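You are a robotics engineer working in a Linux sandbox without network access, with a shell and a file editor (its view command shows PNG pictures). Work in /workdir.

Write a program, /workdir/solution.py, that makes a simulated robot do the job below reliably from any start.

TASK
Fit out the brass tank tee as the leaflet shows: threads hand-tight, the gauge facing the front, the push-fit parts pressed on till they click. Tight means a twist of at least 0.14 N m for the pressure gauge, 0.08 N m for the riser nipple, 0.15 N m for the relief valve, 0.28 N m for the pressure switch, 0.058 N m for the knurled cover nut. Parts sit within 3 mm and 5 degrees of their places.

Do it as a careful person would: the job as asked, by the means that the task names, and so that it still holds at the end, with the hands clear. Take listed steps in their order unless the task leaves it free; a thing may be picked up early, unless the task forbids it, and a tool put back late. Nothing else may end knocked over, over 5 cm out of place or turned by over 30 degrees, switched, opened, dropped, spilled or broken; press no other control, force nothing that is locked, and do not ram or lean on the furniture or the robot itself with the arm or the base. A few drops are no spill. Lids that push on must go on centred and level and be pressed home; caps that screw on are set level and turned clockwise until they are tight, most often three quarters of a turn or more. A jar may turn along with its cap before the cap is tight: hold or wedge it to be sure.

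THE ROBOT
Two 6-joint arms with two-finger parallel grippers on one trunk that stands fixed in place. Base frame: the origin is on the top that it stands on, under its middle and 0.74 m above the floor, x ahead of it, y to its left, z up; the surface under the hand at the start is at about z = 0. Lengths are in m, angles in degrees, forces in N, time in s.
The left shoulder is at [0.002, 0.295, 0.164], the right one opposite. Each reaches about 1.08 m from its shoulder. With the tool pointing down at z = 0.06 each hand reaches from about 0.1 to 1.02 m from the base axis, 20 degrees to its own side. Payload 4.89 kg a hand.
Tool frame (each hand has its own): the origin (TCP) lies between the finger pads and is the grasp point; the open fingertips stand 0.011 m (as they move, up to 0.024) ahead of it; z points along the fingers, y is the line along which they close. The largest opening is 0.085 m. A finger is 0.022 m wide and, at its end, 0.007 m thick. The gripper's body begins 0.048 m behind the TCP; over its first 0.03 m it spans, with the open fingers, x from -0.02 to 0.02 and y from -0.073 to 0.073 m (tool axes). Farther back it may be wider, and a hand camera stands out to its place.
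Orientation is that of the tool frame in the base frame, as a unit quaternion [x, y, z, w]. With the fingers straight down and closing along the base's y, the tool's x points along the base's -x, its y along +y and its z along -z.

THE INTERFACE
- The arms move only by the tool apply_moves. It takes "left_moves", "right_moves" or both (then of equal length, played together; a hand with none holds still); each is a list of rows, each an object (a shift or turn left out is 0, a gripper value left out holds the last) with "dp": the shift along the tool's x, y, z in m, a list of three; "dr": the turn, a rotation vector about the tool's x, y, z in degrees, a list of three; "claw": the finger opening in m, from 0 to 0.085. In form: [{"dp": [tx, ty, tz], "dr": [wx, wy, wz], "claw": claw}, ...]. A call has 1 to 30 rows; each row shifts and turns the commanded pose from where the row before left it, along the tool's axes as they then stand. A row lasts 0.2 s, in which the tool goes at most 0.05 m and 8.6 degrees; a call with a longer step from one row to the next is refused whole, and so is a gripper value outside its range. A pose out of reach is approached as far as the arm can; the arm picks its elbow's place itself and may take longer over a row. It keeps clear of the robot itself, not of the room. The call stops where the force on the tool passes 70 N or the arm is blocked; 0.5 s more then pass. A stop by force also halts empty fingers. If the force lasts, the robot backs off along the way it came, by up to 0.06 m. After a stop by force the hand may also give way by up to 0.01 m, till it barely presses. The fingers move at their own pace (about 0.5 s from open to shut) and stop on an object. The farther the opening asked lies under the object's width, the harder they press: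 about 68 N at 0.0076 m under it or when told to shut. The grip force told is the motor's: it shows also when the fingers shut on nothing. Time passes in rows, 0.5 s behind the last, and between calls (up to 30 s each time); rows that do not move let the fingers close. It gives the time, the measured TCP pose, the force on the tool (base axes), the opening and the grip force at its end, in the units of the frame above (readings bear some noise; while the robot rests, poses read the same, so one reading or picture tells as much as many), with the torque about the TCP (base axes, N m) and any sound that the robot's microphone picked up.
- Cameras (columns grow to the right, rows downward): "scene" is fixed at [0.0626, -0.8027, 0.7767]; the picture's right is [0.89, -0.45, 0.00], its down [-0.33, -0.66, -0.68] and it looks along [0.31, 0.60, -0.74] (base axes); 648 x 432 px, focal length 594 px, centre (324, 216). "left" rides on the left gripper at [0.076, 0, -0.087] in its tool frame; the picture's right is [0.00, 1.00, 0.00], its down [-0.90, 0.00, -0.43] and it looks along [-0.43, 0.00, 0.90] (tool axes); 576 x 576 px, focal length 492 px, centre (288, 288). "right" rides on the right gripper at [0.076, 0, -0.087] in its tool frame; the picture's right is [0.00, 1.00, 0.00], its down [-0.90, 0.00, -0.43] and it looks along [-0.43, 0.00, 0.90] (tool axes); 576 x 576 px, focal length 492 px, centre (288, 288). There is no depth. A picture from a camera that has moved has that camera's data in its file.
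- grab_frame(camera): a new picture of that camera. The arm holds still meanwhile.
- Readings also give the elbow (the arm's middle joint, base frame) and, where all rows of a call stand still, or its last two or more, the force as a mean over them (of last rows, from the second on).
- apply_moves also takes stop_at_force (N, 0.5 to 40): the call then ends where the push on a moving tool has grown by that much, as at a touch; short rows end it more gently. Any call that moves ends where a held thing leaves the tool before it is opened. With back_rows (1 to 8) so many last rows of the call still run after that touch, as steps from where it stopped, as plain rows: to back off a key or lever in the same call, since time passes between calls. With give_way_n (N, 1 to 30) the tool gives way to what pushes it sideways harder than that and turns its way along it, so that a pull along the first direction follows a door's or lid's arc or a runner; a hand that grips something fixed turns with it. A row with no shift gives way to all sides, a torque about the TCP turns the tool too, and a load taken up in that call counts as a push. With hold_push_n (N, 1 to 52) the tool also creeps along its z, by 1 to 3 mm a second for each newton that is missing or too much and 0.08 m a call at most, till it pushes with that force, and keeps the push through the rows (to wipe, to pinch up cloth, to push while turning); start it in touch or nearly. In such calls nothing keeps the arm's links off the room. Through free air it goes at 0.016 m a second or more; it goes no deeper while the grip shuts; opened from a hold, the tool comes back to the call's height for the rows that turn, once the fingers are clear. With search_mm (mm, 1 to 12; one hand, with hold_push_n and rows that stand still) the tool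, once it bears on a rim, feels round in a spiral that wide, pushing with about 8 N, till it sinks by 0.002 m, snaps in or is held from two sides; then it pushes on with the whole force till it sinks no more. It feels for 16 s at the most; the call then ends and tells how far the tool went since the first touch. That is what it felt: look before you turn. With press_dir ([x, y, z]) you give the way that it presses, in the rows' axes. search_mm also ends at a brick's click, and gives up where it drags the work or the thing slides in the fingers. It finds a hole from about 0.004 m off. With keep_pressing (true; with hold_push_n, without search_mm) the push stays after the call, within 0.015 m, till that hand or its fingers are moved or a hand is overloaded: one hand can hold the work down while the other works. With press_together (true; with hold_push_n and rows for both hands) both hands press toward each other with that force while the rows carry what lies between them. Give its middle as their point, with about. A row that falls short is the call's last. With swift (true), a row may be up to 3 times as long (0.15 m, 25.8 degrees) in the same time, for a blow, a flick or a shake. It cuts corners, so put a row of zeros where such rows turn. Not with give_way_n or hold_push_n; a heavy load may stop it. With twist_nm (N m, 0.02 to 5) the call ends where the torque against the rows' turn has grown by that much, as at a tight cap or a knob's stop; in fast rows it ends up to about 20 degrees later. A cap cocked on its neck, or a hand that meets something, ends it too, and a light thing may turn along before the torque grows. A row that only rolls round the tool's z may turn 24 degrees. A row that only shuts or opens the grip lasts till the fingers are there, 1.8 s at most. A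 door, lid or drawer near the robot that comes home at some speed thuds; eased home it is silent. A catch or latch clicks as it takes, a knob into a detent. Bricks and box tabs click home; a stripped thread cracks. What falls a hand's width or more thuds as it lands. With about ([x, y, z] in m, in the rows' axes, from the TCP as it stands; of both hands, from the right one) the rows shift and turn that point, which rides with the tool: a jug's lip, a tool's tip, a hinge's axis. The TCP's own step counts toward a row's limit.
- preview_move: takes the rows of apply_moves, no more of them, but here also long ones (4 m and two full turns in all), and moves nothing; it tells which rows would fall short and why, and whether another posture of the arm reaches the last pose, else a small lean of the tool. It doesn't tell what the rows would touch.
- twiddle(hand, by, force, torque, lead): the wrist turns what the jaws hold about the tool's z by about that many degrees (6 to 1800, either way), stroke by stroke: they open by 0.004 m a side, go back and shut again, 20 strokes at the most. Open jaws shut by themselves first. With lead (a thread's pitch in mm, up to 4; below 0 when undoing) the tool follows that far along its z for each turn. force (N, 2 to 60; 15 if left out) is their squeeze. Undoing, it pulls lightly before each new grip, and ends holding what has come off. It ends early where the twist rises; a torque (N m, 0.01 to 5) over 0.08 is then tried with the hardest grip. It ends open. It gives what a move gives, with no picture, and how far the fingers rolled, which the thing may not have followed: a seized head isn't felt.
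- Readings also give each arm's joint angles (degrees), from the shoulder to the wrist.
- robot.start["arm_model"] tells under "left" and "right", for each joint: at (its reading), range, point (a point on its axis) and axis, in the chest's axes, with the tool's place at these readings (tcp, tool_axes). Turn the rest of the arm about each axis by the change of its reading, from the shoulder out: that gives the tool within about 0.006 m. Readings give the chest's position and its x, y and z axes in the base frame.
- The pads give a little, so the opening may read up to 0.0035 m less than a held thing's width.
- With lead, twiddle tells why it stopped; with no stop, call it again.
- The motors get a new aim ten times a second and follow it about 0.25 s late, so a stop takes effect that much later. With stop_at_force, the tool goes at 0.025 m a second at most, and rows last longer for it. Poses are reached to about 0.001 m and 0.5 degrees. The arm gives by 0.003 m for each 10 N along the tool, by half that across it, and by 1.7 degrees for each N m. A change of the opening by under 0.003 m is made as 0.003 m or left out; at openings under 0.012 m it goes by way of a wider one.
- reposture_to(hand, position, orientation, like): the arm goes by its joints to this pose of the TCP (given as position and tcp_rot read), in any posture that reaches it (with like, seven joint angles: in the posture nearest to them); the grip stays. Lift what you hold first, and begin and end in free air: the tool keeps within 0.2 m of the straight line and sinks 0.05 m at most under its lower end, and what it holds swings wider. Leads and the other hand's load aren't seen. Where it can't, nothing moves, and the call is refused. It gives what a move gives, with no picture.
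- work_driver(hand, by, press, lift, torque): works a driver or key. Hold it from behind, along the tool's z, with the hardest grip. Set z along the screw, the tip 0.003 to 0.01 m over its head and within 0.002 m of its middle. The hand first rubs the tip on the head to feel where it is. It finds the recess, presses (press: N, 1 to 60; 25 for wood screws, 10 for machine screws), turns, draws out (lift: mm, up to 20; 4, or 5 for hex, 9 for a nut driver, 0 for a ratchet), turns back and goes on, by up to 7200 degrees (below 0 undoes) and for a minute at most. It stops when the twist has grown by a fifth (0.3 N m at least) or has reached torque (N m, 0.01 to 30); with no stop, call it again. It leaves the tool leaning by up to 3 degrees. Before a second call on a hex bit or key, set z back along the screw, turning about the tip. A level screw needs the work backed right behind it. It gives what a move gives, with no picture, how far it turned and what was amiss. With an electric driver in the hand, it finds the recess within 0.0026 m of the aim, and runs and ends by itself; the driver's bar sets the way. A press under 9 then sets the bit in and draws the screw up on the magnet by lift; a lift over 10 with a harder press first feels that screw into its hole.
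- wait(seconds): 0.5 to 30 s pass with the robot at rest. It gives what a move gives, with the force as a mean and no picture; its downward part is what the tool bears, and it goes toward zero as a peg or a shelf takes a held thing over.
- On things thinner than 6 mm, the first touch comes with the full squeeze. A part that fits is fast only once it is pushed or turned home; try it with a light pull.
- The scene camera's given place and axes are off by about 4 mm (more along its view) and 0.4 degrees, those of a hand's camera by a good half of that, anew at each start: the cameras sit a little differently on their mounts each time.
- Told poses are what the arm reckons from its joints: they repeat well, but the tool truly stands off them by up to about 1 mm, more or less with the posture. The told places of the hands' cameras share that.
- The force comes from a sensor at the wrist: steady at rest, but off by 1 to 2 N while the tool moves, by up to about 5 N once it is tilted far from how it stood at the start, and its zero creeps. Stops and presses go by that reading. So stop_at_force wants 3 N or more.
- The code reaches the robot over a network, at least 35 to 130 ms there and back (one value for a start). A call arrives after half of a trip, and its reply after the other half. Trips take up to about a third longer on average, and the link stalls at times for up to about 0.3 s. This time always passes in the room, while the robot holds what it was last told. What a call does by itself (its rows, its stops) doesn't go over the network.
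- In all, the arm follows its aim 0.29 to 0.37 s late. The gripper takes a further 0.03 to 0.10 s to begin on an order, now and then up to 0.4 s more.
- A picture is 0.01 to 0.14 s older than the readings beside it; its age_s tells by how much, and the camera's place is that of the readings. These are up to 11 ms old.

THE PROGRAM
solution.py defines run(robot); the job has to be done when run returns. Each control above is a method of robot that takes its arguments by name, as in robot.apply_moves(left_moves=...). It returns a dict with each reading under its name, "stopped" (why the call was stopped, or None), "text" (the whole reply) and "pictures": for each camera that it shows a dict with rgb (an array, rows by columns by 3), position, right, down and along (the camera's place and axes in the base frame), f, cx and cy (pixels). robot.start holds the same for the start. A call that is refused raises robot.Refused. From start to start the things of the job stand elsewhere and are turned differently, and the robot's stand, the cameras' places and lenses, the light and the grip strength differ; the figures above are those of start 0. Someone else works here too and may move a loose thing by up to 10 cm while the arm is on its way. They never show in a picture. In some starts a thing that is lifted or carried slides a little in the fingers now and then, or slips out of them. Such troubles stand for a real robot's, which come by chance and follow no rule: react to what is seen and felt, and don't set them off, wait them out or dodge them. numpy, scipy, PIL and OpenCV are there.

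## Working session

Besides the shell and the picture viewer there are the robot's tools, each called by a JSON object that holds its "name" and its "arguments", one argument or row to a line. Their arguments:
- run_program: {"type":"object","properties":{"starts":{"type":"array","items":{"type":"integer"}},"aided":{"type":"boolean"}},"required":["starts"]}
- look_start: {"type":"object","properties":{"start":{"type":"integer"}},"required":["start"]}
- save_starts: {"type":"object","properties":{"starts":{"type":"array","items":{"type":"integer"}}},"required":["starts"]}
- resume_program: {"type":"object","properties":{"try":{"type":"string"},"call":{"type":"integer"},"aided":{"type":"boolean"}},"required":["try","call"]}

Start 0 reads:
t: 0.0
left_position: [0.5594, 0.0436, 0.3683]
left_tcp_rot: [-0.001, 1.0, 0.0, -0.001]
left_ft_force: [0.0, 0.0, 0.0]
left_moment: [0.0, 0.0, 0.0]
left_grip_width: 0.0851
left_grasp_force: 0.0
left_joint angles: [24.7, 16.6, 0.0, 67.7, 84.2, 90.0, 24.8]
left_elbow: [0.1668, 0.3632, 0.5708]
right_position: [0.4202, -0.4525, 0.3787]
right_tcp_rot: [0.0, 1.0, 0.0, 0.0]
right_ft_force: [0.0, 0.0, 0.0]
right_moment: [0.0, 0.0, 0.0]
right_grip_width: 0.0851
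right_grasp_force: 0.0
right_joint angles: [-27.0, -20.9, 0.0, 102.1, 81.2, 90.0, -27.0]
right_elbow: [-0.0721, -0.345, 0.561]
chest position: [-0.0001, -0.0003, 0.164]
chest axes: [[1.0, 0.0004, 0.0], [-0.0004, 1.0, 0.0], [0.0, 0.0, 1.0]]
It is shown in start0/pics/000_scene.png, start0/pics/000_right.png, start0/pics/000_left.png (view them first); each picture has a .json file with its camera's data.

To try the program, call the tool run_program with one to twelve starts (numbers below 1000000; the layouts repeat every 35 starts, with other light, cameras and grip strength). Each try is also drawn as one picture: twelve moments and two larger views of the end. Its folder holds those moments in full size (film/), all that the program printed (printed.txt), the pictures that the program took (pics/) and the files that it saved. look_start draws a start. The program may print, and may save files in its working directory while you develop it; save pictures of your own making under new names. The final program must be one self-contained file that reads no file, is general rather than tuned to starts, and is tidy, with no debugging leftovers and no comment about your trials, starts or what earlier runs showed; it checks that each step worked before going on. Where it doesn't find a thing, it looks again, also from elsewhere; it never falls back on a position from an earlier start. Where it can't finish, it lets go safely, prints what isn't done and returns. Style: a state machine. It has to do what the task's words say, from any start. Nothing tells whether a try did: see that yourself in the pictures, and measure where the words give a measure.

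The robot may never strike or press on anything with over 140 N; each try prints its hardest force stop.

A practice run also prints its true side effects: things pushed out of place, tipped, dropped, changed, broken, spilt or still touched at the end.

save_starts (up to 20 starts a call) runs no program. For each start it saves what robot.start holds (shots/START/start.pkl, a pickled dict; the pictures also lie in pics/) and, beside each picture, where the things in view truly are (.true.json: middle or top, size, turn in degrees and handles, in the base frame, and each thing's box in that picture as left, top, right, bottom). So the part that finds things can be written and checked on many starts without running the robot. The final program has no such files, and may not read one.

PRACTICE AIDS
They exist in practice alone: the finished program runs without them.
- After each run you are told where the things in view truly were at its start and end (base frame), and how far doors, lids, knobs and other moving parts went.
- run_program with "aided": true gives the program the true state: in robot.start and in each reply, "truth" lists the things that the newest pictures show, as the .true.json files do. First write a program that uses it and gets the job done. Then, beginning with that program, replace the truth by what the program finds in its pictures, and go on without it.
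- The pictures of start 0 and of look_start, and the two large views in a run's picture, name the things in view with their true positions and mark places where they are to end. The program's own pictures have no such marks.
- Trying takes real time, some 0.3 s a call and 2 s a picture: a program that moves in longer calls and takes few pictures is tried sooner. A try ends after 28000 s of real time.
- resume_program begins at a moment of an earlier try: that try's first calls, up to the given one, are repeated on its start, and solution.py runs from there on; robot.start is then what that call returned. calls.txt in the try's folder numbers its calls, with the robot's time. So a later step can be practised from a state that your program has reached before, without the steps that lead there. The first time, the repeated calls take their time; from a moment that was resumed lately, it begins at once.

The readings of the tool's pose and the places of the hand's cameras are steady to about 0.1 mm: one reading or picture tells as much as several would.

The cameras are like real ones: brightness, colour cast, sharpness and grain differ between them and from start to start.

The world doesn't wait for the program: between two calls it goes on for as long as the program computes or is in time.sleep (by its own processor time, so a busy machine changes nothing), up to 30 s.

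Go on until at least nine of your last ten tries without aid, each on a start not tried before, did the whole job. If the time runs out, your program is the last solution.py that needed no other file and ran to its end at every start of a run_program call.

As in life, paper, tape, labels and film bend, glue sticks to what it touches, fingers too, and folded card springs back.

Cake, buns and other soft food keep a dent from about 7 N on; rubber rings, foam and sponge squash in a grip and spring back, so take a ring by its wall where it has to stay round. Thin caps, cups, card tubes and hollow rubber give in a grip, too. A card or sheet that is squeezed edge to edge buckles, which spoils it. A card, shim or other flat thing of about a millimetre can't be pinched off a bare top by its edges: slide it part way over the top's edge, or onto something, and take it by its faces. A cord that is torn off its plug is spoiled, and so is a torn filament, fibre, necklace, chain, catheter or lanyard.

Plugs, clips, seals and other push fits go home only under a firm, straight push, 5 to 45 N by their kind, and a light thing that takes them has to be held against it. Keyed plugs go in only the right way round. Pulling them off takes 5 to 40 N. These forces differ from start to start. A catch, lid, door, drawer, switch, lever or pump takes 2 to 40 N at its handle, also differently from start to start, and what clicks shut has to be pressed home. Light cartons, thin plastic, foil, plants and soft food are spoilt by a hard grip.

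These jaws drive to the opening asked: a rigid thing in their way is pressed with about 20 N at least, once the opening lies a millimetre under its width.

```bash
cd /workdir; ls -laR . | head -50; cat start0/pics/*.json; nproc; python3 -c "import cv2, scipy, numpy; print(cv2.__version__, scipy.__version__, numpy.__version__)"; python3 --version
```

```text
.:
total 16
drwxr-xr-x  4 agent agent 4096 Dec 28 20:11 .
drwxr-xr-x 22 root  root  4096 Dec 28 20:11 ..
drwxr-xr-x  2 agent agent 4096 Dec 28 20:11 pics
drwxr-xr-x  3 agent agent 4096 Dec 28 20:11 start0

./pics:
total 8
drwxr-xr-x 2 agent agent 4096 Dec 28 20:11 .
drwxr-xr-x 4 agent agent 4096 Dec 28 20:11 ..

./start0:
total 12
drwxr-xr-x 3 agent agent 4096 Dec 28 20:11 .
drwxr-xr-x 4 agent agent 4096 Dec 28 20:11 ..
drwxr-xr-x 2 agent agent 4096 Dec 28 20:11 pics

./start0/pics:
total 1296
drwxr-xr-x 2 agent agent   4096 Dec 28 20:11 .
drwxr-xr-x 3 agent agent   4096 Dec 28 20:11 ..
-rw-r--r-- 1 agent agent    196 Jan  1  1970 000_left.json
-rw-r--r-- 1 agent agent 377573 Jan  1  1970 000_left.png
-rw-r--r-- 1 agent agent    196 Jan  1  1970 000_right.json
-rw-r--r-- 1 agent agent 473863 Jan  1  1970 000_right.png
-rw-r--r-- 1 agent agent    199 Jan  1  1970 000_scene.json
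-rw-r--r-- 1 agent agent 447427 Jan  1  1970 000_scene.png
{"position": [0.4843, 0.0432, 0.4558], "right": [-0.0025, 1.0, -0.0002], "down": [0.9025, 0.0023, 0.4306], "along": [0.4306, 0.0009, -0.9025], "f": 492.0, "cx": 288.0, "cy": 288.0, "age_s": 0.051}{"position": [0.3446, -0.4529, 0.4656], "right": [-0.0007, 1.0, -0.0007], "down": [0.902, 0.0009, 0.4317], "along": [0.4317, -0.0003, -0.902], "f": 492.0, "cx": 288.0, "cy": 288.0, "age_s": 0.019}{"position": [0.0626, -0.8027, 0.7767], "right": [0.8926, -0.4509, 0.0], "down": [-0.3318, -0.6568, -0.6771], "along": [0.3053, 0.6044, -0.7358], "f": 593.5, "cx": 324.0, "cy": 216.0, "age_s": 0.036}2
4.12.0 1.16.1 2.3.5
Python 3.13.15
```

View /workdir/start0/pics/000_scene.png

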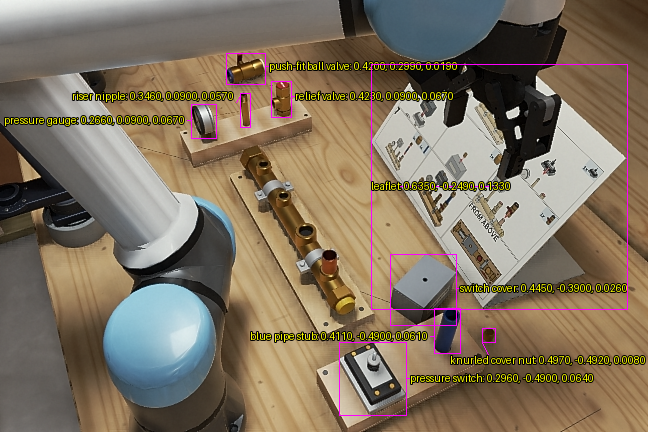

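View /workdir/start0/pics/000_right.png

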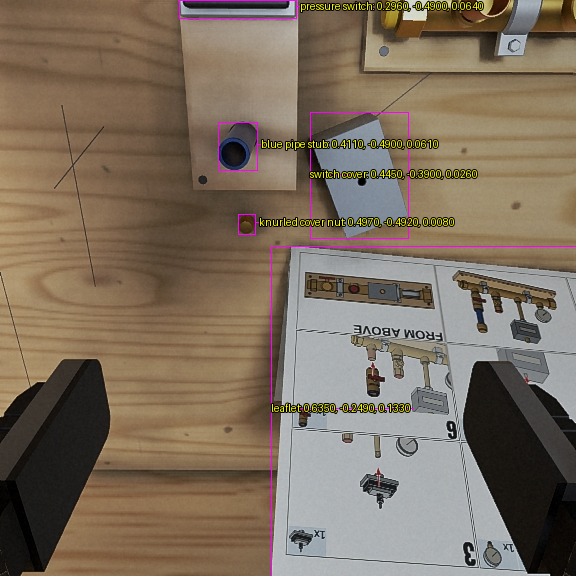

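View /workdir/start0/pics/000_left.png

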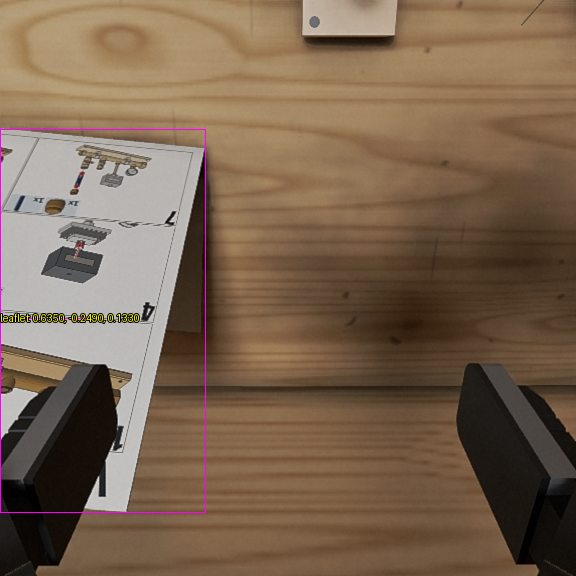

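{"name": "save_starts", "arguments": {
  "starts": [0,1,2,3,4,5,6,7,8,9,10,11,12,13,14,15,16,17,18,19]
}}

```text
shots/0: start.pkl, pics/000_scene.true.json, pics/000_right.true.json, pics/000_left.true.json
shots/1: start.pkl, pics/000_scene.true.json, pics/000_right.true.json, pics/000_left.true.json
shots/2: start.pkl, pics/000_scene.true.json, pics/000_right.true.json, pics/000_left.true.json
shots/3: start.pkl, pics/000_scene.true.json, pics/000_right.true.json, pics/000_left.true.json
shots/4: start.pkl, pics/000_scene.true.json, pics/000_right.true.json, pics/000_left.true.json
shots/5: start.pkl, pics/000_scene.true.json, pics/000_right.true.json, pics/000_left.true.json
shots/6: start.pkl, pics/000_scene.true.json, pics/000_right.true.json, pics/000_left.true.json
shots/7: start.pkl, pics/000_scene.true.json, pics/000_right.true.json, pics/000_left.true.json
shots/8: start.pkl, pics/000_scene.true.json, pics/000_right.true.json, pics/000_left.true.json
shots/9: start.pkl, pics/000_scene.true.json, pics/000_right.true.json, pics/000_left.true.json
shots/10: start.pkl, pics/000_scene.true.json, pics/000_right.true.json, pics/000_left.true.json
shots/11: start.pkl, pics/000_scene.true.json, pics/000_right.true.json, pics/000_left.true.json
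shots/12: start.pkl, pics/000_scene.true.json, pics/000_right.true.json, pics/000_left.true.json
shots/13: start.pkl, pics/000_scene.true.json, pics/000_right.true.json, pics/000_left.true.json
shots/14: start.pkl, pics/000_scene.true.json, pics/000_right.true.json, pics/000_left.true.json
shots/15: start.pkl, pics/000_scene.true.json, pics/000_right.true.json, pics/000_left.true.json
shots/16: start.pkl, pics/000_scene.true.json, pics/000_right.true.json, pics/000_left.true.json
shots/17: start.pkl, pics/000_scene.true.json, pics/000_right.true.json, pics/000_left.true.json
shots/18: start.pkl, pics/000_scene.true.json, pics/000_right.true.json, pics/000_left.true.json
shots/19: start.pkl, pics/000_scene.true.json, pics/000_right.true.json, pics/000_left.true.json
```

{"name": "look_start", "arguments": {
  "start": 1
}}

```text
t: 0.0
left_position: [0.5272, 0.1915, 0.3197]
left_tcp_rot: [-0.001, 1.0, 0.0, 0.0]
left_ft_force: [0.0, 0.0, 0.0]
left_moment: [0.0, 0.0, 0.0]
left_grip_width: 0.0851
left_grasp_force: 0.0
left_joint angles: [11.2, 1.6, 0.0, 92.4, 94.0, 90.0, 11.2]
left_elbow: [0.0699, 0.4111, 0.5892]
right_position: [0.542, -0.3316, 0.3337]
right_tcp_rot: [0.0, 1.0, 0.0, 0.0]
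right_ft_force: [0.0, 0.0, 0.0]
right_moment: [0.0, 0.0, 0.0]
right_grip_width: 0.0851
right_grasp_force: 0.2
right_joint angles: [-5.5, -2.8, 0.0, 94.7, 91.9, 90.0, -5.5]
right_elbow: [0.0399, -0.4111, 0.5889]
chest position: [0.0, 0.0, 0.1641]
chest axes: [[1.0, 0.0004, 0.0], [-0.0004, 1.0, 0.0], [0.0, 0.0, 1.0]]
pictures: runs/002_start1/pics/000_scene.png, runs/002_start1/pics/000_right.png, runs/002_start1/pics/000_left.png
```

```bash
cd /workdir; cat shots/0/pics/000_scene.true.json; echo; cat shots/0/pics/000_right.true.json; echo; python3 -c "
import pickle
s=pickle.load(open('shots/0/start.pkl','rb'))
for k,v in s.items():
    if k=='pictures':
        for c,p in v.items(): print(c,{a:(b if a!='rgb' else b.shape) for a,b in p.items()})
    else: print(k, repr(v))
"
```

```text
{"time_s": 0.0, "things": [{"name": "switch cover", "centre": [0.445, -0.39, 0.026], "size": [0.086, 0.056, 0.052], "yaw": 22.0, "tilt": 0, "foot_top_z": [0.0, 0.052], "box": [390, 254, 456, 325]}, {"name": "pressure gauge", "centre": [0.266, 0.09, 0.067], "size": [0.054, 0.023, 0.076], "yaw": -90.0, "tilt": 0, "foot_top_z": [0.029, 0.105], "box": [191, 104, 216, 138]}, {"name": "relief valve", "centre": [0.423, 0.09, 0.067], "size": [0.027, 0.037, 0.075], "yaw": -90.0, "tilt": 0, "foot_top_z": [0.029, 0.104], "box": [271, 81, 291, 117]}, {"name": "riser nipple", "centre": [0.346, 0.09, 0.057], "size": [0.014, 0.014, 0.102], "yaw": -90.0, "tilt": 0, "foot_top_z": [0.006, 0.108], "box": [240, 93, 250, 127]}, {"name": "pressure switch", "centre": [0.296, -0.49, 0.064], "size": [0.086, 0.056, 0.088], "yaw": -90.0, "tilt": 0, "foot_top_z": [0.02, 0.108], "box": [339, 342, 406, 415]}, {"name": "knurled cover nut", "centre": [0.497, -0.492, 0.008], "size": [0.016, 0.016, 0.016], "yaw": -83.0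, "tilt": 0, "foot_top_z": [0.0, 0.016], "box": [482, 328, 495, 342]}, {"name": "push-fit ball valve", "centre": [0.42, 0.299, 0.019], "size": [0.048, 0.052, 0.082], "yaw": 95.0, "tilt": 90, "foot_top_z": [-0.011, 0.049], "box": [226, 53, 265, 84]}, {"name": "blue pipe stub", "centre": [0.411, -0.49, 0.061], "size": [0.022, 0.022, 0.11], "yaw": -90.0, "tilt": 0, "foot_top_z": [0.006, 0.116], "box": [434, 308, 460, 353]}, {"name": "leaflet", "centre": [0.635, -0.249, 0.133], "size": [0.42, 0.193, 0.265], "yaw": -95.0, "tilt": 0, "foot_top_z": [0.0, 0.265], "box": [371, 64, 627, 309]}]}
{"time_s": 0.0, "things": [{"name": "switch cover", "centre": [0.445, -0.39, 0.026], "size": [0.086, 0.056, 0.052], "yaw": 22.0, "tilt": 0, "foot_top_z": [0.0, 0.052], "box": [310, 112, 408, 238]}, {"name": "pressure gauge", "centre": [0.266, 0.09, 0.067], "size": [0.054, 0.023, 0.076], "yaw": -90.0, "tilt": 0, "foot_top_z": [0.029, 0.105]}, {"name": "relief valve", "centre": [0.423, 0.09, 0.067], "size": [0.027, 0.037, 0.075], "yaw": -90.0, "tilt": 0, "foot_top_z": [0.029, 0.104]}, {"name": "riser nipple", "centre": [0.346, 0.09, 0.057], "size": [0.014, 0.014, 0.102], "yaw": -90.0, "tilt": 0, "foot_top_z": [0.006, 0.108]}, {"name": "pressure switch", "centre": [0.296, -0.49, 0.064], "size": [0.086, 0.056, 0.088], "yaw": -90.0, "tilt": 0, "foot_top_z": [0.02, 0.108], "box": [179, 0, 296, 18]}, {"name": "knurled cover nut", "centre": [0.497, -0.492, 0.008], "size": [0.016, 0.016, 0.016], "yaw": -83.0, "tilt": 0, "foot_top_z": [0.0, 0.016], "box": [238, 214, 255, 234]}, {"name": "push-fit ball valve", "centre": [0.42, 0.299, 0.019], "size": [0.048, 0.052, 0.082], "yaw": 95.0, "tilt": 90, "foot_top_z": [-0.011, 0.049]}, {"name": "blue pipe stub", "centre": [0.411, -0.49, 0.061], "size": [0.022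, 0.022, 0.11], "yaw": -90.0, "tilt": 0, "foot_top_z": [0.006, 0.116], "box": [218, 122, 257, 170]}, {"name": "leaflet", "centre": [0.635, -0.249, 0.133], "size": [0.42, 0.193, 0.265], "yaw": -95.0, "tilt": 0, "foot_top_z": [0.0, 0.265], "box": [271, 246, 576, 576]}]}
stopped None
text 't: 0.0\nleft_position: [0.5594, 0.0436, 0.3683]\nleft_tcp_rot: [-0.001, 1.0, 0.0, -0.001]\nleft_ft_force: [0.0, 0.0, 0.0]\nleft_moment: [0.0, 0.0, 0.0]\nleft_grip_width: 0.0851\nleft_grasp_force: 0.0\nleft_joint angles: [24.7, 16.6, 0.0, 67.7, 84.2, 90.0, 24.8]\nleft_elbow: [0.1668, 0.3632, 0.5708]\nright_position: [0.4202, -0.4525, 0.3787]\nright_tcp_rot: [0.0, 1.0, 0.0, 0.0]\nright_ft_force: [0.0, 0.0, 0.0]\nright_moment: [0.0, 0.0, 0.0]\nright_grip_width: 0.0851\nright_grasp_force: 0.0\nright_joint angles: [-27.0, -20.9, 0.0, 102.1, 81.2, 90.0, -27.0]\nright_elbow: [-0.0721, -0.345, 0.561]\nchest position: [-0.0001, -0.0003, 0.164]\nchest axes: [[1.0, 0.0004, 0.0], [-0.0004, 1.0, 0.0], [0.0, 0.0, 1.0]]'
t 0.0
left_position [0.5594, 0.0436, 0.3683]
left_tcp_rot [-0.001, 1.0, 0.0, -0.001]
left_ft_force [0.0, 0.0, 0.0]
left_moment [0.0, 0.0, 0.0]
left_grip_width 0.0851
left_grasp_force 0.0
left_joint angles [24.7, 16.6, 0.0, 67.7, 84.2, 90.0, 24.8]
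left_elbow [0.1668, 0.3632, 0.5708]
right_position [0.4202, -0.4525, 0.3787]
right_tcp_rot [0.0, 1.0, 0.0, 0.0]
right_ft_force [0.0, 0.0, 0.0]
right_moment [0.0, 0.0, 0.0]
right_grip_width 0.0851
right_grasp_force 0.0
right_joint angles [-27.0, -20.9, 0.0, 102.1, 81.2, 90.0, -27.0]
right_elbow [-0.0721, -0.345, 0.561]
chest position [-0.0001, -0.0003, 0.164]
chest axes [[1.0, 0.0004, 0.0], [-0.0004, 1.0, 0.0], [0.0, 0.0, 1.0]]
scene {'position': array([ 0.0626, -0.8027,  0.7767]), 'right': array([ 0.8926, -0.4509,  0.    ]), 'down': array([-0.3318, -0.6568, -0.6771]), 'along': array([ 0.3053,  0.6044, -0.7358]), 'f': 593.5, 'cx': 324.0, 'cy': 216.0, 'age_s': 0.036, 'rgb': (432, 648, 3)}
right {'position': array([ 0.3446, -0.4529,  0.4656]), 'right': array([-7.e-04,  1.e+00, -7.e-04]), 'down': array([9.020e-01, 9.000e-04, 4.317e-01]), 'along': array([ 4.317e-01, -3.000e-04, -9.020e-01]), 'f': 492.0, 'cx': 288.0, 'cy': 288.0, 'age_s': 0.019, 'rgb': (576, 576, 3)}
left {'position': array([0.4843, 0.0432, 0.4558]), 'right': array([-2.5e-03,  1.0e+00, -2.0e-04]), 'down': array([0.9025, 0.0023, 0.4306]), 'along': array([ 4.306e-01,  9.000e-04, -9.025e-01]), 'f': 492.0, 'cx': 288.0, 'cy': 288.0, 'age_s': 0.051, 'rgb': (576, 576, 3)}
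arm_model {'left': {'at': [24.65, 16.58, 0.0, 67.67, 84.19, 89.99, 24.77], 'range': [[-170.0, 170.0], [-95.0, 112.0], [0.0, 0.0], [2.0, 164.0], [-66.0, 273.0], [-170.0, 170.0], [-175.0, 175.0]], 'point': [[0.06, 0.42, 0.0], [0.0024, 0.2946, 0.0], [0.0024, 0.2946, 0.0], [0.1673, 0.363, 0.4074], [0.5218, 0.2004, 0.4466], [0.4688, 0.0849, 0.4466], [0.5596, 0.0433, 0.3465]], 'axis': [[0.0, 0.0, -1.0], [0.4171, 0.9089, 0.0], [0.0, 0.0, 0.0], [0.4171, 0.9089, 0.0], [-0.4171, -0.9089, 0.0], [0.9089, -0.4171, -0.001], [0.001, -0.0003, 1.0]], 'slides': [False, False, False, False, False, False, False], 'tcp': [0.5595, 0.0433, 0.2045], 'tool_axes': [[-1.0, -0.0021, 0.001], [-0.0021, 1.0, 0.0003], [-0.001, 0.0003, -1.0]]}, 'right': {'at': [-26.96, -20.91, 0.0, 102.11, 81.21, 90.0, -26.99], 'range': [[-170.0, 170.0], [-95.0, 112.0], [0.0, 0.0], [2.0, 164.0], [-66.0, 273.0], [-170.0, 170.0], [-175.0, 175.0]], 'point': [[0.06, -0.42, 0.0], [0.1226, -0.297, 0.0], [0.1226, -0.297, 0.0], [-0.072, -0.345, 0.397], [0.2732, -0.5206, 0.457], [0.3308, -0.4074, 0.457], [0.42, -0.4528, 0.3571]], 'axis': [[0.0, 0.0, 1.0], [0.4534, 0.8913, 0.0], [0.0, 0.0, 0.0], [0.4534, 0.8913, 0.0], [-0.4534, -0.8913, 0.0], [-0.8913, 0.4534, -0.0002], [0.0002, -0.0001, -1.0]], 'slides': [False, False, False, False, False, False, False], 'tcp': [0.42, -0.4528, 0.215], 'tool_axes': [[-1.0, -0.0004, -0.0002], [-0.0004, 1.0, -0.0001], [0.0002, -0.0001, -1.0]]}}
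```

{"name": "save_starts", "arguments": {
  "starts": [20,21,22,23,24,25,26,27,28,29,30,31,32,33,34]
}}

```text
shots/20: start.pkl, pics/000_scene.true.json, pics/000_right.true.json, pics/000_left.true.json
shots/21: start.pkl, pics/000_scene.true.json, pics/000_right.true.json, pics/000_left.true.json
shots/22: start.pkl, pics/000_scene.true.json, pics/000_right.true.json, pics/000_left.true.json
shots/23: start.pkl, pics/000_scene.true.json, pics/000_right.true.json, pics/000_left.true.json
shots/24: start.pkl, pics/000_scene.true.json, pics/000_right.true.json, pics/000_left.true.json
shots/25: start.pkl, pics/000_scene.true.json, pics/000_right.true.json, pics/000_left.true.json
shots/26: start.pkl, pics/000_scene.true.json, pics/000_right.true.json, pics/000_left.true.json
shots/27: start.pkl, pics/000_scene.true.json, pics/000_right.true.json, pics/000_left.true.json
shots/28: start.pkl, pics/000_scene.true.json, pics/000_right.true.json, pics/000_left.true.json
shots/29: start.pkl, pics/000_scene.true.json, pics/000_right.true.json, pics/000_left.true.json
shots/30: start.pkl, pics/000_scene.true.json, pics/000_right.true.json, pics/000_left.true.json
shots/31: start.pkl, pics/000_scene.true.json, pics/000_right.true.json, pics/000_left.true.json
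shots/32: start.pkl, pics/000_scene.true.json, pics/000_right.true.json, pics/000_left.true.json
shots/33: start.pkl, pics/000_scene.true.json, pics/000_right.true.json, pics/000_left.true.json
shots/34: start.pkl, pics/000_scene.true.json, pics/000_right.true.json, pics/000_left.true.json
```

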